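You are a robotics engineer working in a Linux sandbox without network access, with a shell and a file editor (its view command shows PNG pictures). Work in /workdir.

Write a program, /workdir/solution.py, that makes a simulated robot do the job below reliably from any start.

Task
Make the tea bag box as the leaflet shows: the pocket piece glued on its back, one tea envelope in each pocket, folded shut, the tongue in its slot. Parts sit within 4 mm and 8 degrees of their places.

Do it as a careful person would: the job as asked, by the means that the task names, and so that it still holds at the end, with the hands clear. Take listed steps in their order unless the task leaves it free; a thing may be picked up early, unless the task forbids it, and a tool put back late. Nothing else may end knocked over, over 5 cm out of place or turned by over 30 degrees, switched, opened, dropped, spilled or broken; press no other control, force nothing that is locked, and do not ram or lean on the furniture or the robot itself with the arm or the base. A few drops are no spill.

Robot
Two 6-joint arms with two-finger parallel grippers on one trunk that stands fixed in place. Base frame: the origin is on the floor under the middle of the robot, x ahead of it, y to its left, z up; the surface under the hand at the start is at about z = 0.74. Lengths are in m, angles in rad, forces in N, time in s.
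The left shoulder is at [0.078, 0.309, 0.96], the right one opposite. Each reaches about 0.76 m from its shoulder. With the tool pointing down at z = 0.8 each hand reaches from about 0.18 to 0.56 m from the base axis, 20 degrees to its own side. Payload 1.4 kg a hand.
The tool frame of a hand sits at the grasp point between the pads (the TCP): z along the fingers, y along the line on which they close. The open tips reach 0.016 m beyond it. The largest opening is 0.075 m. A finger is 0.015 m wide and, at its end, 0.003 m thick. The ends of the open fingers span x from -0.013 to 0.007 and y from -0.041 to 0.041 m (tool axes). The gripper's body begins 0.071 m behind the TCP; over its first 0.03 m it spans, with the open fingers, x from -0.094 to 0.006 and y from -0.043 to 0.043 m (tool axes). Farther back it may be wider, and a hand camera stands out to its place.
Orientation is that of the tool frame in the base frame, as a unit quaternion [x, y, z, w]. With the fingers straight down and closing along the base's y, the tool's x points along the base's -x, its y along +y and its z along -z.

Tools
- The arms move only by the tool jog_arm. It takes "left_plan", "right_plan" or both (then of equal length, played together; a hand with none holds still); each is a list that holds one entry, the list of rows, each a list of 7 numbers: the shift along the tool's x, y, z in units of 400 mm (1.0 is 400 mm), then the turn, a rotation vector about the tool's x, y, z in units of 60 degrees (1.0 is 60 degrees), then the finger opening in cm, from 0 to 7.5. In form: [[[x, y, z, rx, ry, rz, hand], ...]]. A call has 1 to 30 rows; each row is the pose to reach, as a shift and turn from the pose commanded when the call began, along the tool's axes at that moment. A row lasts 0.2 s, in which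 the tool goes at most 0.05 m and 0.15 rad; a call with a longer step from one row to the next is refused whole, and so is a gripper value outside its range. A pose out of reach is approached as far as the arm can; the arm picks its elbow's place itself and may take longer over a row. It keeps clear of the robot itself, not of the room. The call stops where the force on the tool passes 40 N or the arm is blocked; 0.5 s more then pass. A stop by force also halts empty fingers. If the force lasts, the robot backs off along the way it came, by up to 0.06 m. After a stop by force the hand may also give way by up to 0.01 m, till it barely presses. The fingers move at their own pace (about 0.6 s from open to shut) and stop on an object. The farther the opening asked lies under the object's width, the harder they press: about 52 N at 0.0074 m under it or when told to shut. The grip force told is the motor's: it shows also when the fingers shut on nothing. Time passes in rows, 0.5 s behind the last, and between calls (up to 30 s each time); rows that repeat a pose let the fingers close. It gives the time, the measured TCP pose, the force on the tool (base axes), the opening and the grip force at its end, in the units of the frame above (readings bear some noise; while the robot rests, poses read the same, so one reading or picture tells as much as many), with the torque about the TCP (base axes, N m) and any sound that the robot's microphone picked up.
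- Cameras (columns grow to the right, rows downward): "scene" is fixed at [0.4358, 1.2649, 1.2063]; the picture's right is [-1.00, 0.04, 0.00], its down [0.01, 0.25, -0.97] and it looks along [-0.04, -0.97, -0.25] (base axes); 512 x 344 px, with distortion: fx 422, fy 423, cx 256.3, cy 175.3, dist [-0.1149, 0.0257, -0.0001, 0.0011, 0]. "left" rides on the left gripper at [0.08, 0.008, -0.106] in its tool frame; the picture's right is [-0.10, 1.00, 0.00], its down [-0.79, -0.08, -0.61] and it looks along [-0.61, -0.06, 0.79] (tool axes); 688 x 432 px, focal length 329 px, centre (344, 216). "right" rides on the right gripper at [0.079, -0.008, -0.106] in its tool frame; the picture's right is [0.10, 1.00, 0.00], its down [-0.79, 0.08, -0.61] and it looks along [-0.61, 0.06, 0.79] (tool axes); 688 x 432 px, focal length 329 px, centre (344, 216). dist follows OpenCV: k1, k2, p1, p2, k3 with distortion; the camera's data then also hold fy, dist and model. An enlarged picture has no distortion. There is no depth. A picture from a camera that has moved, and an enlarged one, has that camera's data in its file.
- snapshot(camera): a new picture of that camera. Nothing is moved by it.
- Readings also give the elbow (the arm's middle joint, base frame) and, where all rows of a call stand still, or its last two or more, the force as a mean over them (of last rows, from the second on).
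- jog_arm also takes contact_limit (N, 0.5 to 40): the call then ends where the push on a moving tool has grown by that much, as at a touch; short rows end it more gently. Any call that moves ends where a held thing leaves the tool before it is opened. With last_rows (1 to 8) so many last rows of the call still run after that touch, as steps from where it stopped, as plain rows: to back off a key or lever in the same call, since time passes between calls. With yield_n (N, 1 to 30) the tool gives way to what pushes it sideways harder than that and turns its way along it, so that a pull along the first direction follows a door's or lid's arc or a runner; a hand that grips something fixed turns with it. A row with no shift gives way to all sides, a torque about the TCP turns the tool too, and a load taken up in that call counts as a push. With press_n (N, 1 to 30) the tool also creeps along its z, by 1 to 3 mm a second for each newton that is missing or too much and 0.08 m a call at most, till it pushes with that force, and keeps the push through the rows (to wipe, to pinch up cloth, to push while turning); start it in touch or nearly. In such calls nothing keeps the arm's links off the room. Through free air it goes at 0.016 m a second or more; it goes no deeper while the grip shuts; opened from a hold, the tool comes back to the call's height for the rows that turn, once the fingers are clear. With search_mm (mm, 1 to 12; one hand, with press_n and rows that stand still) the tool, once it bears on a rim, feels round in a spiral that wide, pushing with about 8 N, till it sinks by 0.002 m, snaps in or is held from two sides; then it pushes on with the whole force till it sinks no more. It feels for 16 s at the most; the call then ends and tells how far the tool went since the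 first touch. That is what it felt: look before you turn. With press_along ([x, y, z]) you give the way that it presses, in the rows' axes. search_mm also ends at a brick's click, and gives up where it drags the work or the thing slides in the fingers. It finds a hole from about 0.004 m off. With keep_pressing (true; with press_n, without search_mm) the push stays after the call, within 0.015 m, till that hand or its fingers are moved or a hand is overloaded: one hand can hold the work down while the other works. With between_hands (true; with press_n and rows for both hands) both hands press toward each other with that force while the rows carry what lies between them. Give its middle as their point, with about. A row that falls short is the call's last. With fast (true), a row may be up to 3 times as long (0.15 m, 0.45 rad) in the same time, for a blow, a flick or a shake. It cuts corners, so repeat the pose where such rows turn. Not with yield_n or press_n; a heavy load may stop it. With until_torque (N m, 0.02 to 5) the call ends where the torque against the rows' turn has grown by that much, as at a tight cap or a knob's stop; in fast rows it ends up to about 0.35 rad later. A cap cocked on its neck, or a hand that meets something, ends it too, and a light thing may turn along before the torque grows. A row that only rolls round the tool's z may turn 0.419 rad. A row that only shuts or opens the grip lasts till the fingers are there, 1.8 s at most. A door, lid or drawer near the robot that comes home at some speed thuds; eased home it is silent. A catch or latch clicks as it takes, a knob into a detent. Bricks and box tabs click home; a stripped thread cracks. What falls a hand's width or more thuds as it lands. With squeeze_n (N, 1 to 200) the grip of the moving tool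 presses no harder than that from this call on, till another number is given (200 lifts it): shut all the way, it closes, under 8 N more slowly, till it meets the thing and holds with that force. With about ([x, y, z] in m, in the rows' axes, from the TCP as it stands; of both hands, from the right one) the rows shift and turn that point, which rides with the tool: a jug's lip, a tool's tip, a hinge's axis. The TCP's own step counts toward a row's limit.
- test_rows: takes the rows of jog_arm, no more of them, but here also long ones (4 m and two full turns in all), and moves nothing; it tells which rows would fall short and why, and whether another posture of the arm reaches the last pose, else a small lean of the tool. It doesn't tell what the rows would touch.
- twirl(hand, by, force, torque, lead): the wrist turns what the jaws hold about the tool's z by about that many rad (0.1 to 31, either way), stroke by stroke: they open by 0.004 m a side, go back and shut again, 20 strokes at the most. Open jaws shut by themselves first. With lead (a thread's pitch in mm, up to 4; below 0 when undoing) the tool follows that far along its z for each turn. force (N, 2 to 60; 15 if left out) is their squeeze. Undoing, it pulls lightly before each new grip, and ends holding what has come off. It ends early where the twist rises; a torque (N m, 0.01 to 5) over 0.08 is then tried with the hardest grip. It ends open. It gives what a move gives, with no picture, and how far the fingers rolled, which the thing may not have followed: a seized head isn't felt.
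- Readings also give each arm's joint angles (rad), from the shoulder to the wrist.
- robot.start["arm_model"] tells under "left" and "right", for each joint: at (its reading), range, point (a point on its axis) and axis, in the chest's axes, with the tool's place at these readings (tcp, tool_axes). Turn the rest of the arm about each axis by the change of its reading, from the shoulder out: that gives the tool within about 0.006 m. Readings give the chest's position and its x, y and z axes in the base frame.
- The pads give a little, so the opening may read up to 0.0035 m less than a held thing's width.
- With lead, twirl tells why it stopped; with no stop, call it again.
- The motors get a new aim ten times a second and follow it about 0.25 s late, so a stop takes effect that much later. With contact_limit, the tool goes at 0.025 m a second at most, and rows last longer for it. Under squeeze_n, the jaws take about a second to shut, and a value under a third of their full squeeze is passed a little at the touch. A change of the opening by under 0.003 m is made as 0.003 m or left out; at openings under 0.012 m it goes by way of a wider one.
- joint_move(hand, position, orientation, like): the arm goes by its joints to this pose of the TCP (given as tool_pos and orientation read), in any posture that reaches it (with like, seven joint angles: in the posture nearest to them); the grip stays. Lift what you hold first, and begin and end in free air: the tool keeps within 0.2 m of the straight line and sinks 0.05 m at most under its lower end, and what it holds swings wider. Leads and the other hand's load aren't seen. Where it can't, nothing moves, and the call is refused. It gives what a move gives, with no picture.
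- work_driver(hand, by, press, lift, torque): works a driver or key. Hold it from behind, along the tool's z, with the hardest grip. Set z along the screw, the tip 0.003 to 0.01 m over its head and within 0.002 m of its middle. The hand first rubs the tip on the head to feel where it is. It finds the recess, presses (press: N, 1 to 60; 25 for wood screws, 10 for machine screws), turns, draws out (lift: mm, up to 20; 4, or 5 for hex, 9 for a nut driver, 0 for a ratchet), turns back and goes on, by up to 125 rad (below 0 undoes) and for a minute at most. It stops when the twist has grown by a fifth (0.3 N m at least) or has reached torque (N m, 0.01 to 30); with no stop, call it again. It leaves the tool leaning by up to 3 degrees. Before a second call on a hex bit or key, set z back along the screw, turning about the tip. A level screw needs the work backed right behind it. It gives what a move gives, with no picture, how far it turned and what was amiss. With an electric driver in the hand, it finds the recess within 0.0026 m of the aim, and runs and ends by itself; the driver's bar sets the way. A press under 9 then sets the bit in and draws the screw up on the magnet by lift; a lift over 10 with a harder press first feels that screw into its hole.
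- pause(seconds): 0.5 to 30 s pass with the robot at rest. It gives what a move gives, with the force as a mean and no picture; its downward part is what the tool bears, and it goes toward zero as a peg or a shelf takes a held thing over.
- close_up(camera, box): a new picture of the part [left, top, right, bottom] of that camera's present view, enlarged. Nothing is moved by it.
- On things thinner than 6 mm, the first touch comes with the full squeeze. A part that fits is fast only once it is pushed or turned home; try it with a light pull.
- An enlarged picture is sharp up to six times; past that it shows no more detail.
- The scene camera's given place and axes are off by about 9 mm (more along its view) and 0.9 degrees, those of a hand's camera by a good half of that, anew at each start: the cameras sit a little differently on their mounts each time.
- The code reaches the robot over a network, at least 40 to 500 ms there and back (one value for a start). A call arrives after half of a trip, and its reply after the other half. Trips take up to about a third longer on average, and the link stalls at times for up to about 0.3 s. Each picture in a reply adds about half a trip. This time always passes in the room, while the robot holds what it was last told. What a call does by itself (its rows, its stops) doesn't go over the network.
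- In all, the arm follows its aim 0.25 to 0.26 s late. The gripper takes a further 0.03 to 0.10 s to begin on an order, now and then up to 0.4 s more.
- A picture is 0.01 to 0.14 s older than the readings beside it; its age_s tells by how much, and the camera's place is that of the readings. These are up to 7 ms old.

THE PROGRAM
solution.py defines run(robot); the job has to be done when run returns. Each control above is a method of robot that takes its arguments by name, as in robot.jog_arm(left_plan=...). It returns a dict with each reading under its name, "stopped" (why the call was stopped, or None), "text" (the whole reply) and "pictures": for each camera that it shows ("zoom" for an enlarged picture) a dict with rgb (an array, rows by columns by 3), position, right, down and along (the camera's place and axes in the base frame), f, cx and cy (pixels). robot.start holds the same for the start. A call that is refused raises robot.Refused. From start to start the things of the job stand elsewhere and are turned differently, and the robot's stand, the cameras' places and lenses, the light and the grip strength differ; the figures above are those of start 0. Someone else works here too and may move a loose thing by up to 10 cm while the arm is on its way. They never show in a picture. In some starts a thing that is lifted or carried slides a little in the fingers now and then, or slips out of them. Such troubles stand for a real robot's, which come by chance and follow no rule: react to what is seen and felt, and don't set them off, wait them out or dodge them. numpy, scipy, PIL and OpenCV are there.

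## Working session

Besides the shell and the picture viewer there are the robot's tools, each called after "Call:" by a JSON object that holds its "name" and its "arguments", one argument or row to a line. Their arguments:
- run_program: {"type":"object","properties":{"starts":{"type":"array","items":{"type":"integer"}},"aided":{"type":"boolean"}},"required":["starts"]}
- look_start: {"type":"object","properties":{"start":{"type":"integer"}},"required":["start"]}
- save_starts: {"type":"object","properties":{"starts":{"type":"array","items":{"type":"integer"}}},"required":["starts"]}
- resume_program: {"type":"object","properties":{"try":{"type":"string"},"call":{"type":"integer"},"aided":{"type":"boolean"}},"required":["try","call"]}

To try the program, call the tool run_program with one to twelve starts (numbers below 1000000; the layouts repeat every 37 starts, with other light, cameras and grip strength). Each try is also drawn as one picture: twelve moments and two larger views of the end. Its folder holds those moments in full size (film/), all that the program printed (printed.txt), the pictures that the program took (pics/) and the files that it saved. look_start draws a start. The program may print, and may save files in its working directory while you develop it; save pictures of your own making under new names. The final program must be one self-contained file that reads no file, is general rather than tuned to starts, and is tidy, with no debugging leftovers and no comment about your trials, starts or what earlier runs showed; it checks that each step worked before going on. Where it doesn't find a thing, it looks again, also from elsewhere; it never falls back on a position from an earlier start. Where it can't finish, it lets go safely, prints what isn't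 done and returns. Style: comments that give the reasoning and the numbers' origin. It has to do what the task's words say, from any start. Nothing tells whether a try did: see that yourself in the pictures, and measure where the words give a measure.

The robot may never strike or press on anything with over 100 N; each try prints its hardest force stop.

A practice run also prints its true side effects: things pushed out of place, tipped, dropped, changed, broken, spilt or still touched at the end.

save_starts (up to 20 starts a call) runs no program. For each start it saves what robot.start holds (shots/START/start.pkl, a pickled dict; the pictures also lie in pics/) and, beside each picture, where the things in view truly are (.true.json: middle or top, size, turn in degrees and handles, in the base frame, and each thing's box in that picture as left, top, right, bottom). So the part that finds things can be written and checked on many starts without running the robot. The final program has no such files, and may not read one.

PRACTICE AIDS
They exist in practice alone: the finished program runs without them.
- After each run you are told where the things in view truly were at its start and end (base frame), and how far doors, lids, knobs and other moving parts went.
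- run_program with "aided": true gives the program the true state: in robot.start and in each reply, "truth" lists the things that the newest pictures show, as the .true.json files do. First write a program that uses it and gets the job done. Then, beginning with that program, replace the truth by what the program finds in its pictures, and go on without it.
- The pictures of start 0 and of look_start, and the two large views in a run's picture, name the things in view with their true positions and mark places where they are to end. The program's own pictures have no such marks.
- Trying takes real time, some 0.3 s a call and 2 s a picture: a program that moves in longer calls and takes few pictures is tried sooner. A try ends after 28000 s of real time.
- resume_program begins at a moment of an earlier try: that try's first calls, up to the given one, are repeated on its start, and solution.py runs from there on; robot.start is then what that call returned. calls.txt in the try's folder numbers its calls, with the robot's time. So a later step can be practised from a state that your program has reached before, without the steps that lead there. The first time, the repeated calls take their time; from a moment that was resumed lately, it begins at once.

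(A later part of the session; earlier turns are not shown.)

Call:
{"name": "run_program", "arguments": {
  "starts": [20,21,22,23,24,25,26,27,28,29],
  "aided": false
}}

```text
start 20: the program ran to its end; ended at 681 s after 398 calls; force stops 0; side effects: none; picture: runs/123_start20/film.png
truly, at the start (base frame, m): tea bag box middle [0.455, -0.042, 0.741], turned 80.0 degrees; pleated pocket piece middle [0.359, 0.213, 0.792], turned -100.0 degrees; tea envelope middle [0.514, -0.292, 0.782], turned -91.0 degrees; tea envelope middle [0.334, -0.29, 0.782], turned -91.0 degrees; tea envelope middle [0.424, -0.291, 0.782], turned -91.0 degrees; sachet board middle [0.424, -0.291, 0.753], turned -91.0 degrees; tea bag box tongue middle [0.336, -0.021, 0.741], turned to 0.0 degrees (shut 90.0, open 0.0); tea bag box flap middle [0.356, -0.024, 0.741], turned to 0.0 degrees (shut 90.0, open 0.0); tea bag box top middle [0.39, -0.03, 0.741], turned to 0.0 degrees (shut 90.0, open 0.0); craft glue middle [0.5, 0.189, 0.814], turned -100.0 degrees; glue board middle [0.416, 0.203, 0.765], turned -100.0 degrees; tea bag box bottom middle [0.519, -0.054, 0.741], turned to 0.0 degrees (shut 90.0, open 0.0); tea bag box front middle [0.581, -0.065, 0.741], turned to 0.0 degrees (shut 90.0, open 0.0)
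truly, at the end (base frame, m): tea bag box middle [0.455, -0.042, 0.741], turned 80.0 degrees; pleated pocket piece middle [0.359, 0.213, 0.792], turned -100.0 degrees; tea envelope middle [0.514, -0.292, 0.782], turned -91.0 degrees; tea envelope middle [0.334, -0.29, 0.782], turned -91.0 degrees; tea envelope middle [0.424, -0.291, 0.782], turned -91.0 degrees; sachet board middle [0.424, -0.291, 0.753], turned -91.0 degrees; glue board middle [0.416, 0.203, 0.765], turned -100.0 degrees; craft glue middle [0.5, 0.189, 0.814], turned -100.0 degrees; tea towel middle [0.626, 0.517, 0.761], its own corners [[0.507, 0.588, 0.747], [0.507, 0.432, 0.759], [0.743, 0.446, 0.747], [0.743, 0.587, 0.747]], 32% lying open; linen tray middle [0.625, 0.515, 0.76], turned -90.0 degrees; tea bag box tongue middle [0.336, -0.021, 0.741], turned to 0.0 degrees (shut 90.0, open 0.0); tea bag box flap middle [0.356, -0.024, 0.741], turned to 0.0 degrees (shut 90.0, open 0.0)
truly, parts that move: tea bag box tongue turns from 90 (shut) to 0 (open) degrees: 0 at the start, 0 to 0 on the way, 0 at the end; tea bag box flap turns from 90 (shut) to 0 (open) degrees: 0 at the start, 0 to 0 on the way, 0 at the end; tea bag box top turns from 90 (shut) to 0 (open) degrees: 0 at the start, 0 to 0 on the way, 0 at the end; tea bag box bottom turns from 90 (shut) to 0 (open) degrees: 0 at the start, 0 to 0 on the way, 0 at the end; tea bag box front turns from 90 (shut) to 0 (open) degrees: 0 at the start, 0 to 0 on the way, 0 at the end
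Trying to find the things: the blank is not where it was seen.
Trying to find the things: the blank is not where it was seen.
Trying to find the things: the blank is not where it was seen.
Trying to find the things: the blank is not where it was seen.
Trying to find the things: the blank is not where it was seen.
Not done: find the things; lay the pocket piece ready; spread the glue; set the pocket piece on the back; put the green envelope in; put the yellow envelope in; put the purple envelope in; slide the envelopes home; fold the box shut.

start 21: the program ran to its end; ended at 1221 s after 1089 calls; force stops 0; side effects: none; picture: runs/123_start21/film.png
truly, at the start (base frame, m): tea bag box middle [0.363, 0.063, 0.741], turned -76.0 degrees; pleated pocket piece middle [0.353, 0.392, 0.792], turned -94.0 degrees; tea envelope middle [0.472, -0.179, 0.782], turned -94.0 degrees; tea envelope middle [0.293, -0.167, 0.782], turned -94.0 degrees; tea envelope middle [0.382, -0.173, 0.782], turned -94.0 degrees; sachet board middle [0.382, -0.173, 0.753], turned -94.0 degrees; tea bag box bottom middle [0.3, 0.048, 0.741], turned to 0.0 degrees (shut 90.0, open 0.0); tea bag box front middle [0.239, 0.033, 0.741], turned to 0.0 degrees (shut 90.0, open 0.0); tea bag box top middle [0.427, 0.079, 0.741], turned to 0.0 degrees (shut 90.0, open 0.0); tea bag box flap middle [0.461, 0.088, 0.741], turned to 0.0 degrees (shut 90.0, open 0.0); tea bag box tongue middle [0.48, 0.092, 0.741], turned to 0.0 degrees (shut 90.0, open 0.0); craft glue middle [0.495, 0.381, 0.814], turned -94.0 degrees; glue board middle [0.41, 0.387, 0.765], turned -94.0 degrees
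truly, at the end (base frame, m): tea bag box middle [0.295, 0.112, 0.741], turned -178.0 degrees; pleated pocket piece middle [0.296, 0.112, 0.759], turned -178.0 degrees; tea envelope middle [0.297, 0.122, 0.754], turned -178.0 degrees; tea envelope middle [0.295, 0.121, 0.763], turned -178.0 degrees; craft glue middle [0.494, 0.38, 0.814], turned -94.0 degrees; glue board middle [0.41, 0.387, 0.765], turned -94.0 degrees; tea bag box bottom middle [0.294, 0.158, 0.76], turned to 90.8 degrees (shut 90.0, open 0.0); sachet board middle [0.382, -0.173, 0.753], turned -94.0 degrees; tea bag box front middle [0.295, 0.113, 0.778], turned to 90.0 degrees (shut 90.0, open 0.0); tea bag box tongue middle [0.296, 0.097, 0.775], turned to 92.3 degrees (shut 90.0, open 0.0); tea bag box flap middle [0.296, 0.082, 0.78], turned to 90.7 degrees (shut 90.0, open 0.0); tea bag box top middle [0.297, 0.067, 0.761], turned to 91.6 degrees (shut 90.0, open 0.0)
truly, parts that move: tea bag box bottom turns from 90 (shut) to 0 (open) degrees: 0 at the start, 0 to 90.9 on the way, 90.8 at the end; tea bag box front turns from 90 (shut) to 0 (open) degrees: 0 at the start, 0 to 90 on the way, 90 at the end; tea bag box top turns from 90 (shut) to 0 (open) degrees: 0 at the start, 0 to 92.1 on the way, 91.6 at the end; tea bag box flap turns from 90 (shut) to 0 (open) degrees: 0 at the start, -1.1 to 90.7 on the way, 90.7 at the end; tea bag box tongue turns from 90 (shut) to 0 (open) degrees: 0 at the start, 0 to 166 on the way, 92.3 at the end
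The box is made.

start 22: the program ran to its end; ended at 1411 s after 1007 calls; force stops 0; side effects: none; picture: runs/123_start22/film.png
truly, at the start (base frame, m): tea bag box middle [0.444, 0.133, 0.741], turned 50.0 degrees; pleated pocket piece middle [0.307, 0.439, 0.792], turned -101.0 degrees; tea envelope middle [0.462, -0.124, 0.782], turned -92.0 degrees; tea envelope middle [0.283, -0.117, 0.782], turned -92.0 degrees; tea envelope middle [0.373, -0.121, 0.782], turned -92.0 degrees; tea bag box tongue middle [0.352, 0.21, 0.741], turned to 0.0 degrees (shut 90.0, open 0.0); tea bag box flap middle [0.367, 0.198, 0.741], turned to 0.0 degrees (shut 90.0, open 0.0); tea bag box top middle [0.393, 0.175, 0.741], turned to 0.0 degrees (shut 90.0, open 0.0); sachet board middle [0.373, -0.121, 0.753], turned -92.0 degrees; craft glue middle [0.447, 0.412, 0.814], turned -101.0 degrees; glue board middle [0.363, 0.428, 0.765], turned -101.0 degrees; tea bag box bottom middle [0.493, 0.091, 0.741], turned to 0.0 degrees (shut 90.0, open 0.0); tea bag box front middle [0.542, 0.05, 0.741], turned to 0.0 degrees (shut 90.0, open 0.0)
truly, at the end (base frame, m): tea bag box middle [0.342, 0.184, 0.741], turned 11.0 degrees; pleated pocket piece middle [0.342, 0.184, 0.759], turned 11.0 degrees; tea envelope middle [0.345, 0.175, 0.763], turned 12.0 degrees; craft glue middle [0.447, 0.411, 0.814], turned -101.0 degrees; glue board middle [0.363, 0.428, 0.765], turned -101.0 degrees; tea bag box flap middle [0.336, 0.214, 0.78], turned to 91.2 degrees (shut 90.0, open 0.0); tea bag box top middle [0.333, 0.228, 0.761], turned to 91.1 degrees (shut 90.0, open 0.0); tea bag box tongue middle [0.339, 0.199, 0.775], turned to 90.7 degrees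 (shut 90.0, open 0.0); tea bag box front middle [0.342, 0.183, 0.778], turned to 89.5 degrees (shut 90.0, open 0.0); tea bag box bottom middle [0.351, 0.139, 0.76], turned to 91.3 degrees (shut 90.0, open 0.0); sachet board middle [0.372, -0.121, 0.753], turned -92.0 degrees
truly, parts that move: tea bag box tongue turns from 90 (shut) to 0 (open) degrees: 0 at the start, 0 to 168.4 on the way, 90.7 at the end; tea bag box flap turns from 90 (shut) to 0 (open) degrees: 0 at the start, -1.6 to 91.2 on the way, 91.2 at the end; tea bag box top turns from 90 (shut) to 0 (open) degrees: 0 at the start, 0 to 91.6 on the way, 91.1 at the end; tea bag box bottom turns from 90 (shut) to 0 (open) degrees: 0 at the start, 0 to 91.4 on the way, 91.3 at the end; tea bag box front turns from 90 (shut) to 0 (open) degrees: 0 at the start, 0 to 90.5 on the way, 89.5 at the end
The box is made.

start 23: the program ran to its end; ended at 1320 s after 1136 calls; force stops 0; side effects: none; picture: runs/123_start23/film.png
truly, at the start (base frame, m): tea bag box middle [0.366, 0.022, 0.741], turned -159.0 degrees; pleated pocket piece middle [0.293, 0.344, 0.792], turned -118.0 degrees; tea envelope middle [0.414, -0.233, 0.782], turned -94.0 degrees; tea envelope middle [0.235, -0.221, 0.782], turned -94.0 degrees; tea envelope middle [0.325, -0.227, 0.782], turned -94.0 degrees; sachet board middle [0.325, -0.227, 0.753], turned -94.0 degrees; tea bag box bottom middle [0.343, 0.083, 0.741], turned to 0.0 degrees (shut 90.0, open 0.0); tea bag box front middle [0.32, 0.142, 0.741], turned to 0.0 degrees (shut 90.0, open 0.0); tea bag box top middle [0.39, -0.04, 0.741], turned to 0.0 degrees (shut 90.0, open 0.0); tea bag box tongue middle [0.41, -0.09, 0.741],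 turned to 0.0 degrees (shut 90.0, open 0.0); craft glue middle [0.419, 0.278, 0.814], turned -118.0 degrees; tea bag box flap middle [0.403, -0.072, 0.741], turned to 0.0 degrees (shut 90.0, open 0.0); glue board middle [0.344, 0.318, 0.765], turned -118.0 degrees; leaflet middle [0.718, -0.02, 0.873], turned -75.0 degrees
truly, at the end (base frame, m): tea bag box middle [0.295, 0.066, 0.741], turned -177.0 degrees; pleated pocket piece middle [0.295, 0.066, 0.759], turned -177.0 degrees; tea envelope middle [0.295, 0.075, 0.745], turned -177.0 degrees; tea envelope middle [0.292, 0.075, 0.763], turned -177.0 degrees; craft glue middle [0.419, 0.278, 0.814], turned -118.0 degrees; glue board middle [0.344, 0.318, 0.765], turned -118.0 degrees; sachet board middle [0.325, -0.227, 0.753], turned -94.0 degrees; tea bag box bottom middle [0.292, 0.112, 0.76], turned to 90.8 degrees (shut 90.0, open 0.0); tea bag box front middle [0.295, 0.067, 0.778], turned to 90.0 degrees (shut 90.0, open 0.0); tea towel middle [0.526, 0.567, 0.761], its own corners [[0.407, 0.638, 0.747], [0.407, 0.482, 0.759], [0.643, 0.496, 0.747], [0.643, 0.637, 0.747]], 32% lying open; linen tray middle [0.525, 0.565, 0.76], turned -90.0 degrees; tea bag box tongue middle [0.295, 0.05, 0.775], turned to 83.4 degrees (shut 90.0, open 0.0); tea bag box flap middle [0.296, 0.035, 0.78], turned to 92.2 degrees (shut 90.0, open 0.0); tea bag box top middle [0.297, 0.02, 0.761], turned to 90.1 degrees (shut 90.0, open 0.0)
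truly, parts that move: tea bag box bottom turns from 90 (shut) to 0 (open) degrees: 0 at the start, 0 to 90.9 on the way, 90.8 at the end; tea bag box front turns from 90 (shut) to 0 (open) degrees: 0 at the start, 0 to 90 on the way, 90 at the end; tea bag box top turns from 90 (shut) to 0 (open) degrees: 0 at the start, 0 to 92.1 on the way, 90.1 at the end; tea bag box tongue turns from 90 (shut) to 0 (open) degrees: 0 at the start, 0 to 167.3 on the way, 83.4 at the end; tea bag box flap turns from 90 (shut) to 0 (open) degrees: 0 at the start, -1 to 92.2 on the way, 92.2 at the end
Trying to set the pocket piece on the back: no clear way for the right hand.
Trying to set the pocket piece on the back: no clear way for the right hand.
The box is made.

start 24: the program ran to its end; ended at 1204 s after 877 calls; force stops 0; side effects: cozy pockets broken; picture: runs/123_start24/film.png
truly, at the start (base frame, m): tea bag box middle [0.377, 0.055, 0.741], turned 123.0 degrees; pleated pocket piece middle [0.325, 0.283, 0.792], turned -67.0 degrees; tea envelope middle [0.463, -0.209, 0.782], turned -88.0 degrees; tea envelope middle [0.283, -0.215, 0.782], turned -88.0 degrees; tea envelope middle [0.373, -0.212, 0.782], turned -88.0 degrees; sachet board middle [0.373, -0.212, 0.753], turned -88.0 degrees; tea bag box top middle [0.322, 0.019, 0.741], turned to 0.0 degrees (shut 90.0, open 0.0); tea bag box flap middle [0.293, 0.0, 0.741], turned to 0.0 degrees (shut 90.0, open 0.0); tea bag box tongue middle [0.276, -0.011, 0.741], turned to 0.0 degrees (shut 90.0, open 0.0); tea bag box bottom middle [0.431, 0.09, 0.741], turned to 0.0 degrees (shut 90.0, open 0.0); tea bag box front middle [0.484, 0.125, 0.741], turned to 0.0 degrees (shut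 90.0, open 0.0); craft glue middle [0.456, 0.339, 0.814], turned -67.0 degrees; glue board middle [0.378, 0.305, 0.765], turned -67.0 degrees; leaflet middle [0.734, -0.075, 0.873], turned -99.0 degrees
truly, at the end (base frame, m): tea bag box middle [0.356, 0.043, 0.741], turned 23.0 degrees; pleated pocket piece middle [0.356, 0.043, 0.759], turned 23.0 degrees; tea envelope middle [0.359, 0.035, 0.745], turned 23.0 degrees; tea envelope middle [0.359, 0.035, 0.754], turned 23.0 degrees; tea envelope middle [0.359, 0.035, 0.763], turned 23.0 degrees; craft glue middle [0.457, 0.339, 0.814], turned -67.0 degrees; glue board middle [0.378, 0.306, 0.765], turned -67.0 degrees; sachet board middle [0.373, -0.212, 0.753], turned -88.0 degrees; tea bag box tongue middle [0.31, 0.152, 0.759], turned to -0.0 degrees (shut 90.0, open 0.0); tea bag box flap middle [0.318, 0.135, 0.754], turned to 0.9 degrees (shut 90.0, open 0.0); tea bag box top middle [0.331, 0.104, 0.745], turned to 13.4 degrees (shut 90.0, open 0.0); tea bag box front middle [0.403, -0.068, 0.775], turned to 0.5 degrees (shut 90.0, open 0.0); linen tray middle [0.575, 0.565, 0.76], turned -90.0 degrees
truly, parts that move: tea bag box top turns from 90 (shut) to 0 (open) degrees: 0 at the start, 0 to 31.6 on the way, 13.4 at the end; tea bag box flap turns from 90 (shut) to 0 (open) degrees: 0 at the start, 0 to 0.9 on the way, 0.9 at the end; tea bag box tongue turns from 90 (shut) to 0 (open) degrees: 0 at the start, 0 to 0 on the way, -0 at the end; tea bag box bottom turns from 90 (shut) to 0 (open) degrees: 0 at the start, 0 to 54 on the way, 24.6 at the end; tea bag box front turns from 90 (shut) to 0 (open) degrees: 0 at the start, 0 to 1.9 on the way, 0.5 at the end
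Trying to slide the envelopes home: the box has slipped out.
Trying to slide the envelopes home: 'NoneType' object has no attribute 'R'.
Trying to slide the envelopes home: 'NoneType' object has no attribute 'R'.
Trying to slide the envelopes home: 'NoneType' object has no attribute 'R'.
Trying to slide the envelopes home: 'NoneType' object has no attribute 'R'.
Not done: slide the envelopes home; fold the box shut.

start 25: the program ran to its end; ended at 1447 s after 1153 calls; force stops 0; side effects: none; picture: runs/123_start25/film.png
truly, at the start (base frame, m): tea bag box middle [0.506, 0.051, 0.741], turned 142.0 degrees; pleated pocket piece middle [0.413, 0.255, 0.792], turned -80.0 degrees; tea envelope middle [0.565, -0.245, 0.782], turned -90.0 degrees; tea envelope middle [0.385, -0.245, 0.782], turned -90.0 degrees; tea envelope middle [0.475, -0.245, 0.782], turned -90.0 degrees; tea bag box top middle [0.466, -0.001, 0.741], turned to 0.0 degrees (shut 90.0, open 0.0); tea bag box flap middle [0.445, -0.029, 0.741], turned to 0.0 degrees (shut 90.0, open 0.0); tea bag box tongue middle [0.433, -0.044, 0.741], turned to 0.0 degrees (shut 90.0, open 0.0); glue board middle [0.469, 0.265, 0.765], turned -80.0 degrees; tea bag box bottom middle [0.546, 0.103, 0.741], turned to 0.0 degrees (shut 90.0, open 0.0); craft glue middle [0.553, 0.28, 0.814], turned -80.0 degrees; tea bag box front middle [0.585, 0.153, 0.741], turned to 0.0 degrees (shut 90.0, open 0.0); sachet board middle [0.475, -0.245, 0.753], turned -90.0 degrees
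truly, at the end (base frame, m): tea bag box middle [0.4, 0.01, 0.741], turned 22.0 degrees; pleated pocket piece middle [0.401, 0.01, 0.759], turned 22.0 degrees; tea envelope middle [0.405, 0.002, 0.763], turned 22.0 degrees; sachet board middle [0.475, -0.245, 0.753], turned -90.0 degrees; glue board middle [0.469, 0.265, 0.765], turned -80.0 degrees; craft glue middle [0.552, 0.281, 0.814], turned -81.0 degrees; tea bag box top middle [0.383, 0.052, 0.761], turned to 91.0 degrees (shut 90.0, open 0.0); tea bag box flap middle [0.389, 0.038, 0.78], turned to 91.3 degrees (shut 90.0, open 0.0); tea bag box tongue middle [0.394, 0.024, 0.775], turned to 92.7 degrees (shut 90.0, open 0.0); tea bag box bottom middle [0.417, -0.033, 0.76], turned to 91.5 degrees (shut 90.0, open 0.0)
truly, parts that move: tea bag box top turns from 90 (shut) to 0 (open) degrees: 0 at the start, 0 to 91.5 on the way, 91 at the end; tea bag box flap turns from 90 (shut) to 0 (open) degrees: 0 at the start, -1 to 91.3 on the way, 91.3 at the end; tea bag box tongue turns from 90 (shut) to 0 (open) degrees: 0 at the start, 0 to 170.9 on the way, 92.7 at the end; tea bag box bottom turns from 90 (shut) to 0 (open) degrees: 0 at the start, 0 to 91.6 on the way, 91.5 at the end; tea bag box front turns from 90 (shut) to 0 (open) degrees: 0 at the start, 0 to 90.7 on the way, 89.3 at the end
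The box is made.

start 26: the program ran to its end; ended at 764 s after 543 calls; force stops 0; side effects: none; picture: runs/123_start26/film.png
truly, at the start (base frame, m): tea bag box middle [0.529, 0.104, 0.741], turned 65.0 degrees; pleated pocket piece middle [0.401, 0.409, 0.792], turned -102.0 degrees; tea envelope middle [0.583, -0.125, 0.782], turned -94.0 degrees; tea envelope middle [0.404, -0.112, 0.782], turned -94.0 degrees; tea envelope middle [0.494, -0.119, 0.782], turned -94.0 degrees; tea bag box tongue middle [0.42, 0.155, 0.741], turned to 0.0 degrees (shut 90.0, open 0.0); tea bag box flap middle [0.437, 0.147, 0.741], turned to 0.0 degrees (shut 90.0, open 0.0); tea bag box top middle [0.469, 0.132, 0.741], turned to 0.0 degrees (shut 90.0, open 0.0); craft glue middle [0.54, 0.379, 0.814], turned -102.0 degrees; glue board middle [0.457, 0.397, 0.765], turned -102.0 degrees; tea bag box bottom middle [0.587, 0.076, 0.741], turned to 0.0 degrees (shut 90.0, open 0.0); tea bag box front middle [0.645, 0.049, 0.741], turned to 0.0 degrees (shut 90.0, open 0.0); sachet board middle [0.494, -0.119, 0.753], turned -94.0 degrees
truly, at the end (base frame, m): tea bag box middle [0.529, 0.104, 0.741], turned 65.0 degrees; pleated pocket piece middle [0.403, 0.414, 0.792], turned -103.0 degrees; tea envelope middle [0.583, -0.125, 0.782], turned -94.0 degrees; tea envelope middle [0.404, -0.112, 0.782], turned -94.0 degrees; tea envelope middle [0.494, -0.119, 0.782], turned -94.0 degrees; glue board middle [0.457, 0.397, 0.765], turned -102.0 degrees; craft glue middle [0.54, 0.379, 0.814], turned -102.0 degrees; tea bag box tongue middle [0.42, 0.155, 0.741], turned to 0.0 degrees (shut 90.0, open 0.0); tea bag box flap middle [0.437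, 0.147, 0.741], turned to 0.0 degrees (shut 90.0, open 0.0); tea bag box top middle [0.469, 0.132, 0.741], turned to 0.0 degrees (shut 90.0, open 0.0); sachet board middle [0.494, -0.119, 0.753], turned -94.0 degrees
truly, parts that move: tea bag box tongue turns from 90 (shut) to 0 (open) degrees: 0 at the start, 0 to 0 on the way, 0 at the end; tea bag box flap turns from 90 (shut) to 0 (open) degrees: 0 at the start, 0 to 0 on the way, 0 at the end; tea bag box top turns from 90 (shut) to 0 (open) degrees: 0 at the start, 0 to 0 on the way, 0 at the end; tea bag box bottom turns from 90 (shut) to 0 (open) degrees: 0 at the start, 0 to 0 on the way, 0 at the end; tea bag box front turns from 90 (shut) to 0 (open) degrees: 0 at the start, 0 to 0 on the way, 0 at the end
Trying to lay the pocket piece ready: the fingers have missed the piece.
Trying to lay the pocket piece ready: the fingers have missed the piece.
Trying to lay the pocket piece ready: the fingers have missed the piece.
Trying to lay the pocket piece ready: the fingers have missed the piece.
Trying to lay the pocket piece ready: the fingers have missed the piece.
Not done: lay the pocket piece ready; spread the glue; set the pocket piece on the back; put the green envelope in; put the yellow envelope in; put the purple envelope in; slide the envelopes home; fold the box shut.

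start 27: the program ran to its end; ended at 1168 s after 992 calls; force stops 0; side effects: none; picture: runs/123_start27/film.png
truly, at the start (base frame, m): tea bag box middle [0.348, 0.055, 0.741], turned 22.0 degrees; pleated pocket piece middle [0.249, 0.264, 0.792], turned -84.0 degrees; tea envelope middle [0.425, -0.219, 0.782], turned -86.0 degrees; tea envelope middle [0.245, -0.23, 0.782], turned -86.0 degrees; tea envelope middle [0.335, -0.224, 0.782], turned -86.0 degrees; sachet board middle [0.335, -0.224, 0.753], turned -86.0 degrees; tea bag box top middle [0.323, 0.116, 0.741], turned to 0.0 degrees (shut 90.0, open 0.0); tea bag box flap middle [0.31, 0.148, 0.741], turned to 0.0 degrees (shut 90.0, open 0.0); tea bag box bottom middle [0.373, -0.006, 0.741], turned to 0.0 degrees (shut 90.0, open 0.0); tea bag box tongue middle [0.302, 0.166, 0.741], turned to 0.0 degrees (shut 90.0, open 0.0); tea bag box front middle [0.397, -0.064, 0.741], turned to 0.0 degrees (shut 90.0, open 0.0); craft glue middle [0.391, 0.278, 0.814], turned -84.0 degrees; glue board middle [0.306, 0.269, 0.765], turned -84.0 degrees; leaflet middle [0.681, -0.043, 0.873], turned -88.0 degrees
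truly, at the end (base frame, m): tea bag box middle [0.282, 0.041, 0.741], turned -177.0 degrees; pleated pocket piece middle [0.282, 0.041, 0.759], turned -177.0 degrees; tea envelope middle [0.284, 0.05, 0.754], turned -177.0 degrees; tea envelope middle [0.282, 0.05, 0.763], turned -177.0 degrees; craft glue middle [0.39, 0.278, 0.814], turned -85.0 degrees; glue board middle [0.306, 0.269, 0.765], turned -84.0 degrees; sachet board middle [0.335, -0.224, 0.753], turned -86.0 degrees; tea bag box bottom middle [0.28, 0.086, 0.76], turned to 90.7 degrees (shut 90.0, open 0.0); tea towel middle [0.526, 0.567, 0.761], its own corners [[0.407, 0.638, 0.747], [0.407, 0.482, 0.759], [0.643, 0.496, 0.747], [0.643, 0.637, 0.747]], 32% lying open; linen tray middle [0.525, 0.565, 0.76], turned -90.0 degrees; tea bag box front middle [0.282, 0.042, 0.778], turned to 90.1 degrees (shut 90.0, open 0.0); tea bag box tongue middle [0.283, 0.026, 0.775], turned to 89.5 degrees (shut 90.0, open 0.0); tea bag box flap middle [0.284, 0.011, 0.78], turned to 90.4 degrees (shut 90.0, open 0.0); tea bag box top middle [0.285, -0.005, 0.761], turned to 91.7 degrees (shut 90.0, open 0.0)
truly, parts that move: tea bag box top turns from 90 (shut) to 0 (open) degrees: 0 at the start, 0 to 92.2 on the way, 91.7 at the end; tea bag box flap turns from 90 (shut) to 0 (open) degrees: 0 at the start, -1.1 to 91 on the way, 90.4 at the end; tea bag box bottom turns from 90 (shut) to 0 (open) degrees: 0 at the start, 0 to 90.8 on the way, 90.7 at the end; tea bag box tongue turns from 90 (shut) to 0 (open) degrees: 0 at the start, 0 to 162 on the way, 89.5 at the end; tea bag box front turns from 90 (shut) to 0 (open) degrees: 0 at the start, 0 to 90.2 on the way, 90.1 at the end
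Trying to set the pocket piece on the back: no clear way for the right hand.
The box is made.

start 28: the program ran to its end; ended at 1420 s after 991 calls; force stops 0; side effects: none; picture: runs/123_start28/film.png
truly, at the start (base frame, m): tea bag box middle [0.354, 0.057, 0.741], turned 149.0 degrees; pleated pocket piece middle [0.286, 0.406, 0.792], turned -103.0 degrees; tea envelope middle [0.423, -0.162, 0.782], turned -74.0 degrees; tea envelope middle [0.25, -0.211, 0.782], turned -74.0 degrees; tea envelope middle [0.337, -0.186, 0.782], turned -74.0 degrees; sachet board middle [0.337, -0.186, 0.753], turned -74.0 degrees; tea bag box bottom middle [0.388, 0.113, 0.741], turned to 0.0 degrees (shut 90.0, open 0.0); tea bag box front middle [0.42, 0.168, 0.741], turned to 0.0 degrees (shut 90.0, open 0.0); tea bag box tongue middle [0.293, -0.046, 0.741], turned to 0.0 degrees (shut 90.0, open 0.0); tea bag box flap middle [0.303, -0.029, 0.741], turned to 0.0 degrees (shut 90.0, open 0.0); tea bag box top middle [0.321, 0.0, 0.741], turned to 0.0 degrees (shut 90.0, open 0.0); craft glue middle [0.425, 0.375, 0.814], turned -103.0 degrees; glue board middle [0.342, 0.393, 0.765], turned -103.0 degrees; leaflet middle [0.665, 0.005, 0.873], turned -106.0 degrees
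truly, at the end (base frame, m): tea bag box middle [0.294, 0.134, 0.741], turned -178.0 degrees; pleated pocket piece middle [0.295, 0.133, 0.759], turned -179.0 degrees; tea envelope middle [0.296, 0.143, 0.763], turned -179.0 degrees; craft glue middle [0.425, 0.375, 0.814], turned -103.0 degrees; glue board middle [0.342, 0.393, 0.765], turned -103.0 degrees; tea bag box bottom middle [0.293, 0.179, 0.76], turned to 91.8 degrees (shut 90.0, open 0.0); sachet board middle [0.337, -0.186, 0.753], turned -74.0 degrees; tea bag box front middle [0.294, 0.134, 0.778], turned to 89.0 degrees (shut 90.0, open 0.0); tea bag box tongue middle [0.295, 0.118, 0.775], turned to 94.3 degrees (shut 90.0, open 0.0); tea bag box flap middle [0.295, 0.103, 0.78], turned to 91.6 degrees (shut 90.0, open 0.0); tea bag box top middle [0.296, 0.088, 0.761], turned to 90.7 degrees (shut 90.0, open 0.0); tea towel middle [0.525, 0.617, 0.761], its own corners [[0.407, 0.688, 0.747], [0.407, 0.532, 0.759], [0.643, 0.546, 0.747], [0.642, 0.687, 0.747]], 32% lying open; linen tray middle [0.525, 0.615, 0.76], turned -90.0 degrees
truly, parts that move: tea bag box bottom turns from 90 (shut) to 0 (open) degrees: 0 at the start, 0 to 91.9 on the way, 91.8 at the end; tea bag box front turns from 90 (shut) to 0 (open) degrees: 0 at the start, -0.2 to 89.8 on the way, 89 at the end; tea bag box tongue turns from 90 (shut) to 0 (open) degrees: 0 at the start, 0 to 167.8 on the way, 94.3 at the end; tea bag box flap turns from 90 (shut) to 0 (open) degrees: 0 at the start, -1 to 91.6 on the way, 91.6 at the end; tea bag box top turns from 90 (shut) to 0 (open) degrees: 0 at the start, 0 to 91 on the way, 90.7 at the end
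Trying to set the pocket piece on the back: the right hand was stopped on its way.
The box is made.

start 29: the program ran to its end; ended at 1314 s after 968 calls; force stops 0; side effects: none; picture: runs/123_start29/film.png
truly, at the start (base frame, m): tea bag box middle [0.456, 0.032, 0.741], turned -174.0 degrees; pleated pocket piece middle [0.359, 0.329, 0.792], turned -75.0 degrees; tea envelope middle [0.533, -0.21, 0.782], turned -89.0 degrees; tea envelope middle [0.353, -0.213, 0.782], turned -89.0 degrees; tea envelope middle [0.443, -0.211, 0.782], turned -89.0 degrees; sachet board middle [0.443, -0.211, 0.753], turned -89.0 degrees; tea bag box tongue middle [0.468, -0.087, 0.741], turned to 0.0 degrees (shut 90.0, open 0.0); tea bag box flap middle [0.466, -0.068, 0.741], turned to 0.0 degrees (shut 90.0, open 0.0); tea bag box top middle [0.463, -0.033, 0.741], turned to 0.0 degrees (shut 90.0, open 0.0); tea bag box bottom middle [0.449, 0.097, 0.741], turned to 0.0 degrees (shut 90.0, open 0.0); tea bag box front middle [0.442, 0.16, 0.741], turned to 0.0 degrees (shut 90.0, open 0.0); glue board middle [0.415, 0.344, 0.765], turned -75.0 degrees; craft glue middle [0.497, 0.367, 0.814], turned -75.0 degrees
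truly, at the end (base frame, m): tea bag box middle [0.376, 0.055, 0.741], turned -171.0 degrees; pleated pocket piece middle [0.376, 0.054, 0.759], turned -170.0 degrees; tea envelope middle [0.375, 0.063, 0.763], turned -170.0 degrees; craft glue middle [0.497, 0.366, 0.814], turned -75.0 degrees; glue board middle [0.415, 0.344, 0.765], turned -75.0 degrees; sachet board middle [0.443, -0.213, 0.753], turned -89.0 degrees; tea bag box bottom middle [0.369, 0.1, 0.76], turned to 91.1 degrees (shut 90.0, open 0.0); tea bag box front middle [0.376, 0.055, 0.778], turned to 89.7 degrees (shut 90.0, open 0.0); tea bag box tongue middle [0.379, 0.039, 0.775], turned to 94.4 degrees (shut 90.0, open 0.0); tea bag box flap middle [0.381, 0.025, 0.78], turned to 90.9 degrees (shut 90.0, open 0.0)
truly, parts that move: tea bag box tongue turns from 90 (shut) to 0 (open) degrees: 0 at the start, 0 to 167.2 on the way, 94.4 at the end; tea bag box flap turns from 90 (shut) to 0 (open) degrees: 0 at the start, -0.5 to 90.9 on the way, 90.9 at the end; tea bag box top turns from 90 (shut) to 0 (open) degrees: 0 at the start, 0 to 91.8 on the way, 91.4 at the end; tea bag box bottom turns from 90 (shut) to 0 (open) degrees: 0 at the start, 0 to 91.2 on the way, 91.1 at the end; tea bag box front turns from 90 (shut) to 0 (open) degrees: 0 at the start, 0 to 89.7 on the way, 89.7 at the end
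The box is made.
```

```bash
cd /workdir && cat src/f_survey.py
```

```text
# ------------------------------------------------------------------------------------------------
# Finding the things, and calibrating the arms on the flat blank.
# ------------------------------------------------------------------------------------------------
UPRIGHT = about(Y, 90)          # x down, and z (the inside, or the label) level
BOARD_TOP = TABLE + 0.008
# How each thing can stand or lie: its shape and its pose, apart from its place and heading.
STANCES = {
    "box": [(BLANK, Pose(Z * (TABLE + CARD * MM)))],
    "piece": [(PIECE, Pose(Z * (BOARD_TOP + 0.0445), UPRIGHT)), (PIECE, Pose(Z * TABLE))],
    "bottle": [(HOLSTERED, Pose(Z * (BOARD_TOP + 0.012)))],
    "hole": [(HOLE, Pose(Z * (BOARD_TOP + 0.012)))],
    **{colour: [(RACKED, Pose(Z * (BOARD_TOP + 0.034), UPRIGHT)), (ENVELOPE, Pose(Z * (TABLE + 0.0025)))]
       for colour in ORDER}}
COLOURS = {"box": "card", "piece": "card", "bottle": "pale", "hole": "dark", **{colour: colour for colour in ORDER}}


BLANK_ENDS = [np.array([(u, v, 0) for v in range(-30, 31, 10)]) * MM for u in (-116, FRONT_END)]
BLANK_MARKS = np.array([(u, v, 0) for u in (-116, 25, FRONT_END) for v in (-40, 40)]) * MM


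def facing(point, R, distance):
    """The pose with these axes at which the hand's camera has the point at some distance, in the
    upper middle of its picture (22 degrees off the fingers' line), where the fingers hide nothing."""
    return Pose(point - R @ (vec(80, 0, -106) + distance * np.array([-0.375, 0, 0.927])), R)


class Bench:
    """The two arms, the room, and where each thing was last seen."""

    def __init__(self, robot):
        self.robot = robot
        self.arms = {hand: Arm(robot, hand) for hand in ("left", "right")}
        self.left, self.right = self.arms["left"], self.arms["right"]
        self.room = Room(self.arms)
        self.where = {}
        self.angles = FLAT.copy()       # the creases' angles, degrees
        self.glued = False
        self.edge = None                # the x of the table's near edge

    def stance(self, name, pose):
        """The shape that a thing shows in a pose, and the pose set exactly upright or flat."""
        shape, stance = max(STANCES[name], key=lambda entry: entry[1].R[2] @ pose.R[2])
        return shape, Pose((*pose.p[:2], stance.p[2]), about(Z, heading(pose.R[:, 1]) - 90) @ stance.R)

    def model(self, name, pose):
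        """The shape that a thing shows in a pose, and its points."""
        if name == "box":
            shape = BOX if self.glued else BLANK
            return shape, shape.folded(self.angles)
        shape = self.stance(name, pose)[0]
        return shape, shape.points

    def put(self, name, pose):
        """Note where a thing is; None if it is in a hand or has become part of the box."""
        if name in ORDER and pose is not None and pose.R[0, 2] > 0.5:
            pose = pose @ Pose(R=about(X, 180))         # in the rack, the labels face the robot
        self.where[name] = pose
        self.room.blocks.pop(name, None)
        if pose is not None:
            self.room.blocks[name] = block(pose, self.model(name, pose)[1])

    def screened(self, view):
        """A view with the other arm left out."""
        other = self.room.other(view.arm)
        corners = np.array([(x, y, z) for x in (-1, 1) for y in (-1, 1) for z in (-1, 1)]) * 0.85
        for ball in other.balls(other.q)[0]:
            view.hide(ball[:3] + corners * ball[3])
        near = np.sign((other.pose.inv() @ view.camera.p)[1])
        for side in (near,) if len(other.load) else (1, -1):      # the far finger is behind what the hand holds
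            view.hide(other.pose @ finger_points(side, other.width), None, 4)
        return view

    def look(self, arm):
        return self.screened(arm.look())

    def enlarge(self, view, points, camera=None):
        """A close-up of some points of a view, at most six times enlarged."""
        size, pixels = np.array(view.hidden.shape[::-1]), view.pixels(points, camera)
        half = size / 2 * np.clip(np.max((np.ptp(pixels, axis=0) + 16) / size), 1 / 6, 1)
        middle = np.clip((pixels.min(0) + pixels.max(0)) / 2, half, size - half)
        reply = self.robot.close_up(camera=view.arm.hand, box=[int(n) for n in np.r_[middle - half, middle + half]])
        return self.screened(View(view.arm, reply["pictures"]["zoom"], view))

    def park(self, arm):
        """Up and to the arm's own side, with the fingers down."""
        self.room.travel(arm, Pose((0.26, np.sign(arm.chain.base[1]) * 0.39, 0.98), pointing(0, 10)))

    def plausible(self, name, p):
        """Whether a thing can be at p. At first the glue board is on the blank's left and the rack on
        its right; later nothing is behind the leaflet's foot, whose drawings would pass for parts."""
        if name in ("bottle", "hole") and "holder" in self.room.blocks:
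            return np.linalg.norm((p - self.room.blocks["holder"][0].p)[:2]) < 0.13
        if "far side" in self.room.blocks:
            return 0.15 < p[0] < self.room.blocks["far side"][0].p[0] - self.room.blocks["far side"][1][0] - 0.04 and abs(p[1]) < 0.6
        if name == "box" or "box" not in self.where:
            return name == "box" and 0.2 < p[0] < 0.65 and abs(p[1]) < 0.28
        dx, dy = (p - self.where["box"].p)[:2]
        if name == "bottle":
            return "piece" in self.where and 0.06 < np.linalg.norm((p - self.where["piece"].p)[:2]) < 0.25 and -0.1 < dx < 0.2 and 0.14 < dy < 0.42
        return abs(dx) < 0.2 and 0.13 < (dy if name == "piece" else -dy) < 0.42

    def spot(self, view, name, stances=None):
        """(score, pose) of the best match for a thing anywhere in a picture; the score is 0 if none."""
        colour, best = COLOURS[name], (0.0, None)
        mask = view.mask(colour)
        if name == "box" or name in ORDER:             # white labels and the flap's white lining
            mask |= view.mask("white") & cv2.dilate(mask, np.ones((15, 15), np.uint8))
        for _, stance in stances or STANCES[name]:
            shape, points = self.model(name, stance)
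            turns = [0] if name in ("bottle", "hole") else range(0, 180 if name in ORDER else 360, 10)
            tried = []
            for overlap, pose in search(view, shape, points, mask, [stance], turns, lambda p: self.plausible(name, p)):
                if overlap < 0.4 or len(tried) == 4:
                    break
                if any(np.linalg.norm(pose.minus(p) * (20, 20, 20, 1, 1, 1)) < 0.6 for p in tried):
                    continue
                tried.append(pose)
                pose, share = locate([view], shape, colour, pose, ROUGHLY_ON_TABLE, points=points)
                if name != "box" or self.right_way_round(view, pose):
                    score = share * min(1, overlap / 0.7) * min(1, 0.2 + view.shown(pose @ points))
                    best = max(best, (score, pose), key=lambda entry: entry[0])
        return best

    def right_way_round(self, view, pose):
        """The blank's two ends look much alike in outline, but the flap's inside is mostly white."""
        lining = np.array([(u, v, 0) for u in range(-110, -90, 2) for v in range(-30, 31, 2)]) * MM
        lining = pose @ panel_frames(self.angles)[FLAP + 1] @ lining
        white = sample(view.mask("white"), view.pixels(lining), 0).mean()
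        return white > 0.2 * max(view.shown(lining), 0.4) or (self.glued and view.shown(lining) < 0.4)

    def survey_poses(self, arm):
        """Views of the whole table from high up, the likeliest first."""
        side = np.sign(arm.chain.base[1])
        return [Pose((x, side * y, z), pointing(side * yaw, pitch)) for x, y, z, yaw, pitch in (
            (0.28, 0.17, 0.98, 0, 0), (0.34, 0.27, 1.0, 0, 10), (0.25, 0.26, 1.0, -40, -5),
            (0.36, 0.15, 1.0, 35, 5), (0.4, 0.2, 1.02, -20, 20))]

    def find(self, names, arms, untouched=False):
        """Look over the table until each of the named things has been seen well, and then closely at doubtful matches."""
        best = {name: (0.0, None) for name in names}

        def examine(view):
            for name in [name for name in names if best[name][0] < 0.85]:
                best[name] = max(best[name], self.spot(view, name, STANCES[name][:1] if untouched else None), key=lambda entry: entry[0])
                note("  spot", view.arm.hand, name, *best[name])  # DEV
                if best[name][0] > 0.3:
                    self.put(name, best[name][1])

        for k, arm in itertools.product(range(5), arms):
            if any(score < 0.7 for score, _ in best.values()):
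                with contextlib.suppress(Trouble):
                    self.room.travel(arm, self.survey_poses(arm)[k])
                    examine(self.look(arm))
        for name, arm in itertools.product(names, arms):
            if 0.3 < best[name][0] < 0.6:
                with contextlib.suppress(Trouble):
                    examine(self.close_look(arm, name))
        for name, (score, _) in best.items():
            if score <= 0.45:
                raise Trouble(f"the {name} is not to be seen")

    def sight(self, view, name):
        """Bring a thing's pose up to date from a picture; returns how far it was from where it was thought."""
        def fitted(near, spread=ON_TABLE):
            shape, points = self.model(name, near)
            pose, share = locate([view], shape, COLOURS[name], self.stance(name, near)[1], spread, points=points)
            if name == "bottle":        # its pale outline is lost in shade and before the leaflet; its green band is not
                share += locate([view], BAND, "green", Pose(pose.p, about(Z, heading(pose.p - view.camera.p))), UNMOVED, FINE)[1] / 3
            return pose, share

        before = self.where[name]
        pose, share = fitted(before)
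        for u in (-30, 30, -60, 60) if name == "box" else ():
            if share < 0.9:             # its long sides fit even if it has been moved along them
                other, fits = fitted(before @ Pose(vec(u, 0, 0)))
                if fits > max(share + 0.1, 0.85):
                    pose, share = other, fits
        stayed = np.linalg.norm(pose.p - before.p) < 0.008 and share > 0.5
        if stayed or share < 0.7:
            # If it has not been moved, what this picture leaves open is to stay as it was.
            pose, share = max((pose, share - 0.1 * stayed), fitted(before, UNMOVED), key=lambda entry: entry[1])
        if not stayed and share < 0.7:
            score, found = self.spot(view, name)
            if score > max(share, 0.5):
                pose, share = fitted(found)
        note("  sight", name, share, pose, pose.minus(before)[:3] / MM)  # DEV
        if share < 0.5:
            raise Trouble(f"the {name} is not where it was")
        self.put(name, pose)
        points = self.model(name, pose)[1]
        return np.linalg.norm(self.where[name] @ points - before @ points, axis=1).mean()

    def close_look(self, arm, name):
        """A picture of a thing from close by."""
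        points = self.where[name] @ self.model(name, self.where[name])[1]
        middle, beside = (points.min(0) + points.max(0)) / 2, self.room.beside(arm)
        ahead = heading(middle - arm.chain.base)
        poses = [facing(middle, pointing(ahead + yaw, pitch), distance)
                 for distance in (0.24, 0.28) for yaw in (0, -30, 30, -60, 60) for pitch in (10, 25, 40)]
        self.room.travel(arm, first_good(poses, lambda p: self.room.ease(arm, [p], beside=beside) / 1.5, f"look at the {name}"))
        return self.look(arm)

    def find_bottle(self):
        """The bottle is pale and hard to pick out from afar, so it is first looked at where it should be."""
        self.put("bottle", self.where["bottle"] or self.where["hole"])
        try:
            self.sight(self.close_look(self.left, "bottle"), "bottle")
        except Trouble:
            self.find(["bottle"], [self.left])

    def survey(self):
        """Raise the hands, find the blank, calibrate on it, and then find everything else."""
        for arm in self.arms.values():
            arm.opening = 7.5
            arm.go(arm.pose.shifted(Z * np.clip(0.95 - arm.pose.p[2], 0.001, 0.15)))
        self.find(["box"], [self.left, self.right])
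        # Until they have been seen, the things on the boards are given all the space they can be in.
        x, y, _ = self.where["box"].p
        self.room.blocks.update({"left side": block(Pose(), [(0.2, y + 0.11, 0.7), (1.0, 0.8, 0.87)]),
                                 "right side": block(Pose(), [(0.2, y - 0.11, 0.7), (1.0, -0.8, 0.82)]),
                                 "middle": block(Pose(), [(0.2, -0.8, 0.7), (1.0, 0.8, 0.76)]),
                                 "leaflet": block(Pose((x + 0.17, y, TABLE), about(Y, 25)), [(0, -0.4, 0), (0.3, 0.4, 0.3)])})
        self.calibrate()
        self.find(["piece"], [self.left], True)
        self.put("bottle", Pose((*(self.where["piece"] @ vec(0, 0, -124.6))[:2], BOARD_TOP + 0.012)))      # behind the piece
        self.find_bottle()
        self.find(ORDER, [self.right], True)
        del self.room.blocks["right side"], self.room.blocks["middle"]
        self.note_boards()

    def note_boards(self):
        """The boards (300 x 120 mm) lie under their things. The leaflet's stand (420 mm wide, leaning
        back) and the tea things are behind and beside them; all of that space is left alone."""
        where, blocks = self.where, self.room.blocks
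        bottle, far, near = where["bottle"].p, where["green"].p, where["yellow"].p
        glue = Pose((*bottle[:2], TABLE), about(Z, heading(bottle - where["piece"] @ vec(0, 0, 18))))
        rack = Pose((*(far + near)[:2] / 2, TABLE), about(Z, heading(far - near)))
        blocks["holder"] = block(glue, [vec(-22, -22, 0), vec(22, 22, 50)])
        glue = glue @ Pose(vec(-85, 0, 0))
        blocks["glue board"], blocks["rack"] = block(glue, BOARD.points), block(rack, BOARD.points)
        for u in (-90, 0, 90):
            blocks[f"bars {u}"] = block(rack, [vec(u - 10, -36, 0), vec(u + 10, 36, 26)])
        x, y = (glue.p + rack.p)[:2] / 2
        blocks["leaflet"] = block(Pose((x + 0.17, y - 0.07, TABLE), about(Y, 25)), [(0, -0.25, 0), (0.3, 0.25, 0.3)])
        blocks["far side"] = block(Pose(), [(x + 0.23, -0.7, 0.7), (1.0, 0.8, 0.9)])
        blocks["left side"] = block(Pose(), [(0.2, glue.p[1] + 0.13, 0.7), (1.0, 0.8, 0.80)])

    def views_of_blank(self, arm, count):
        """[(view, the pixels of the blank's marks)], in postures that differ as much as they can. Both ends of
        the blank have to show, and the first view leaves the widest margin round it."""
        beside, view, found, taken = self.room.beside(arm), self.look(arm), [], []
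        for k in range(count + 4):
            if k < 2:
                blank, margin = self.where["box"], 18 if k else 45
                corners = blank @ (np.array([(u, v, 0) for u in (-124 - margin, 173 + margin)
                                             for v in (-40 - margin, 0, 40 + margin)]) * MM)
                poses = [facing(blank @ vec(u, v, 0), pointing(yaw, pitch, roll), distance) for u, v, yaw, pitch, roll, distance
                         in np.random.default_rng(0).uniform((-50, -40, -150, -45, -50, 0.19), (100, 40, 150, 50, 50, 0.35), (2500, 6))]
                # From behind x = 0.18 the plate under the arms would be in the way.
                poses = [p for p in poses if (p @ arm.mount()).p[0] > 0.18 and arm.room(p) > 0.15]
                shown = np.array([view.shown(corners, p @ arm.mount()) for p in poses])
                poses = [(s, p) for s, p in zip(shown, poses)
                         if s > 0.6 and self.room.ease(arm, [p], beside=beside) > 1.5]
                if not poses:
                    raise Trouble(f"the {arm.hand} hand has no room to look at the blank")
                shown, joints = np.array([s for s, _ in poses]), np.array([arm.joints_for(p) for _, p in poses])
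            if taken:
                apart = np.linalg.norm((joints[:, None] - taken) * (2, 1.5, 1.5, 1, 1, 0.5), axis=2).min(1)
                choice = np.argmax(apart * shown ** 3)
            else:
                choice = np.argmax(shown - 0.2 * np.array([p.R[2, 2] for _, p in poses]))
            taken.append(joints[choice])
            try:
                self.room.travel(arm, poses[choice][1])
            except Trouble:
                continue
            view = self.look(arm)
            score, pose = self.spot(view, "box")
            if score > 0.5:
                pose, share = locate([view], BLANK, "card", pose, (0.02, 0.02, 0.02, 0.05, 0.05, 0.1))
                if k == 0:
                    self.put("box", self.stance("box", pose)[1])
                if share > 0.8 and min(view.shown(pose @ end) for end in BLANK_ENDS) > 0.4:
                    found.append((view, pose))
            note("  view", arm.hand, len(poses), shown[choice], score, pose, len(found))  # DEV
            if len(found) == count:
                break
        ahead = sum((pose.R[:, 0] for _, pose in found), np.zeros(3))       # a match may be the wrong way round, but most are not
        found = [(view, pose) for view, pose in found if pose.R[:, 0] @ ahead > 0]
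        if len(found) < count - 3:
            raise Trouble("the blank is not where it was seen")
        self.put("box", self.stance("box", found[0][1])[1])
        return [(view, view.pixels(pose @ BLANK_MARKS)) for view, pose in found]

    def fit_errors(self, seen):
        """Fit both arms' errors and the blank's place to the blank's corners in many pictures, and to
        the fingertips, which show how the cameras sit on the hands."""
        blank, n = self.where["box"], len(ERROR_SPREAD)
        part = {self.left: slice(0, n), self.right: slice(n, 2 * n)}
        tips = [(views[0], fingertips(views)) for views in ([view for view, _ in seen if view.arm is arm] for arm in part)]
        spread = np.r_[ERROR_SPREAD, ERROR_SPREAD, 0.03, 0.03, 0.1]

        def blank_at(x):
            return Pose((*(blank.p[:2] + x[-3:-1]), TABLE + CARD * MM), about(Z, blank.yaw + np.degrees(x[-1])))

        def misses(x):
            """In units of their scatter: 1 px for the corners, since the joints have play."""
            result = [view.pixels(blank_at(x) @ BLANK_MARKS, view.arm.camera(view.q, x[part[view.arm]])) - pixels
                      for view, pixels in seen]
            for view, pixels in tips:
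                a, b = view.pixels([apex(-1, view.opening), apex(1, view.opening)], view.arm.mount(x[part[view.arm]])) - pixels
                result.append(np.r_[(a + b) / 0.3, (a - b) / 0.5])
            return result

        x = np.zeros(len(spread))
        for loss in ("linear", "soft_l1"):
            x = spread * least_squares(lambda s: np.concatenate([m.ravel() for m in misses(s * spread)] + [s]),
                                       x / spread, loss=loss, f_scale=2, max_nfev=6).x
        scatter = [np.sqrt(np.mean(m ** 2)) for m in misses(x)[:len(seen)]]
        note("calibrated", blank_at(x), np.percentile(scatter, (50, 80, 100)), *misses(x)[len(seen):])  # DEV
        if np.percentile(scatter, 85) > 3:
            raise Trouble("the pictures of the blank do not agree")
        for arm in part:
            arm.error = x[part[arm]]
            arm.goal = arm.tool(arm.command - arm.trim)
            note("  ", arm.hand, np.degrees(arm.error[:6]), arm.error[6:11] / MM, arm.error[11:14] / MM, np.degrees(arm.error[14:17]), arm.error[17:] / MM)  # DEV
        self.put("box", blank_at(x))

    def find_edge(self, views):
        """The table's near edge runs along y, and the floor beyond it is darker and less red than the wood."""
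        xs = np.arange(0.1, 0.45, 0.002)
        points = np.stack(np.meshgrid(xs, np.arange(-0.3, 0.3, 0.01), TABLE, indexing="ij"), -1).reshape(-1, 3)
        rise, count = 0, 100
        for view in views:
            red = np.where(view.hidden, np.nan, np.clip(view.colours[..., 0] - view.colours[..., 2], -0.7, -0.1))
            red = sample(red, view.pixels(points), np.nan).reshape(len(xs), -1)
            rise, count = rise + np.nansum(red[4:] - red[:-4], 1), count + np.isfinite(red[4:] + red[:-4]).sum(1)
        self.edge = xs[2 + np.argmax(rise / count)]
        note("  edge", self.edge, np.sort(rise / count)[[-1, -12]])  # DEV

    def calibrate(self):
        seen = []
        for arm in (self.right, self.left):
            self.park(self.room.other(arm))
            seen += self.views_of_blank(arm, 12)
        self.fit_errors(seen)
        self.find_edge([view for view, _ in seen])
```

```bash
cd /workdir && ls runs/123_start20 runs/123_start20/pics | head -60; head -5 runs/123_start24/calls.txt | cut -c1-400; cat mont.py
```

```text
runs/123_start20:
calls.txt
film
film.png
pics
printed.txt
solution.py

runs/123_start20/pics:
000_left.json
000_left.png
000_right.json
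000_right.png
000_scene.json
000_scene.png
006_left.json
006_left.png
011_right.json
011_right.png
016_right.json
016_right.png
021_right.json
021_right.png
028_right.json
028_right.png
032_right.json
032_right.png
037_right.json
037_right.png
042_right.json
042_right.png
050_right.json
050_right.png
053_right.json
053_right.png
058_right.json
058_right.png
062_right.json
062_right.png
067_right.json
067_right.png
070_right.json
070_right.png
074_right.json
074_right.png
079_right.json
079_right.png
083_right.json
083_right.png
088_right.json
088_right.png
107_left.json
107_left.png
110_right.json
110_right.png
115_right.json
115_right.png
120_right.json
120_right.png
125_right.json
1 0.9 s jog_arm
2 1.9 s jog_arm
3 3.3 s jog_arm
4 4.6 s pause
5 5.9 s pause
import sys,glob
from PIL import Image, ImageDraw
# usage: mont.py cols width rot files...  -> /tmp/m.png ; rot applies to hand-camera pictures (688 wide)
cols,w,rot=int(sys.argv[1]),int(sys.argv[2]),int(sys.argv[3])
ims=[(f,Image.open(f).convert('RGB')) for f in sys.argv[4:]]
ims=[(f,(i.rotate(rot,expand=True) if i.width!=512 and 'film' not in f else i).resize((w,int(i.height*w/i.width)),Image.LANCZOS)) for f,i in ims]
h=max(i.height for f,i in ims)
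M=Image.new('RGB',(w*cols,h*((len(ims)+cols-1)//cols)))
for k,(f,i) in enumerate(ims):
    ImageDraw.Draw(i).text((3,3),f.split('/')[-1][:-4],fill=(255,255,0))
    M.paste(i,((k%cols)*w,(k//cols)*h))
M.save('/tmp/m.png')
```

```bash
cd /workdir && ls runs/123_start20/pics/*.png | wc -l; ls runs/123_start20/pics/*_left.png | wc -l; python3 mont.py 4 380 0 runs/123_start20/pics/{000_scene,006_left,011_right,016_right,021_right,028_right,032_right,037_right,042_right,050_right,053_right,058_right}.png
```

```text
93
6
```

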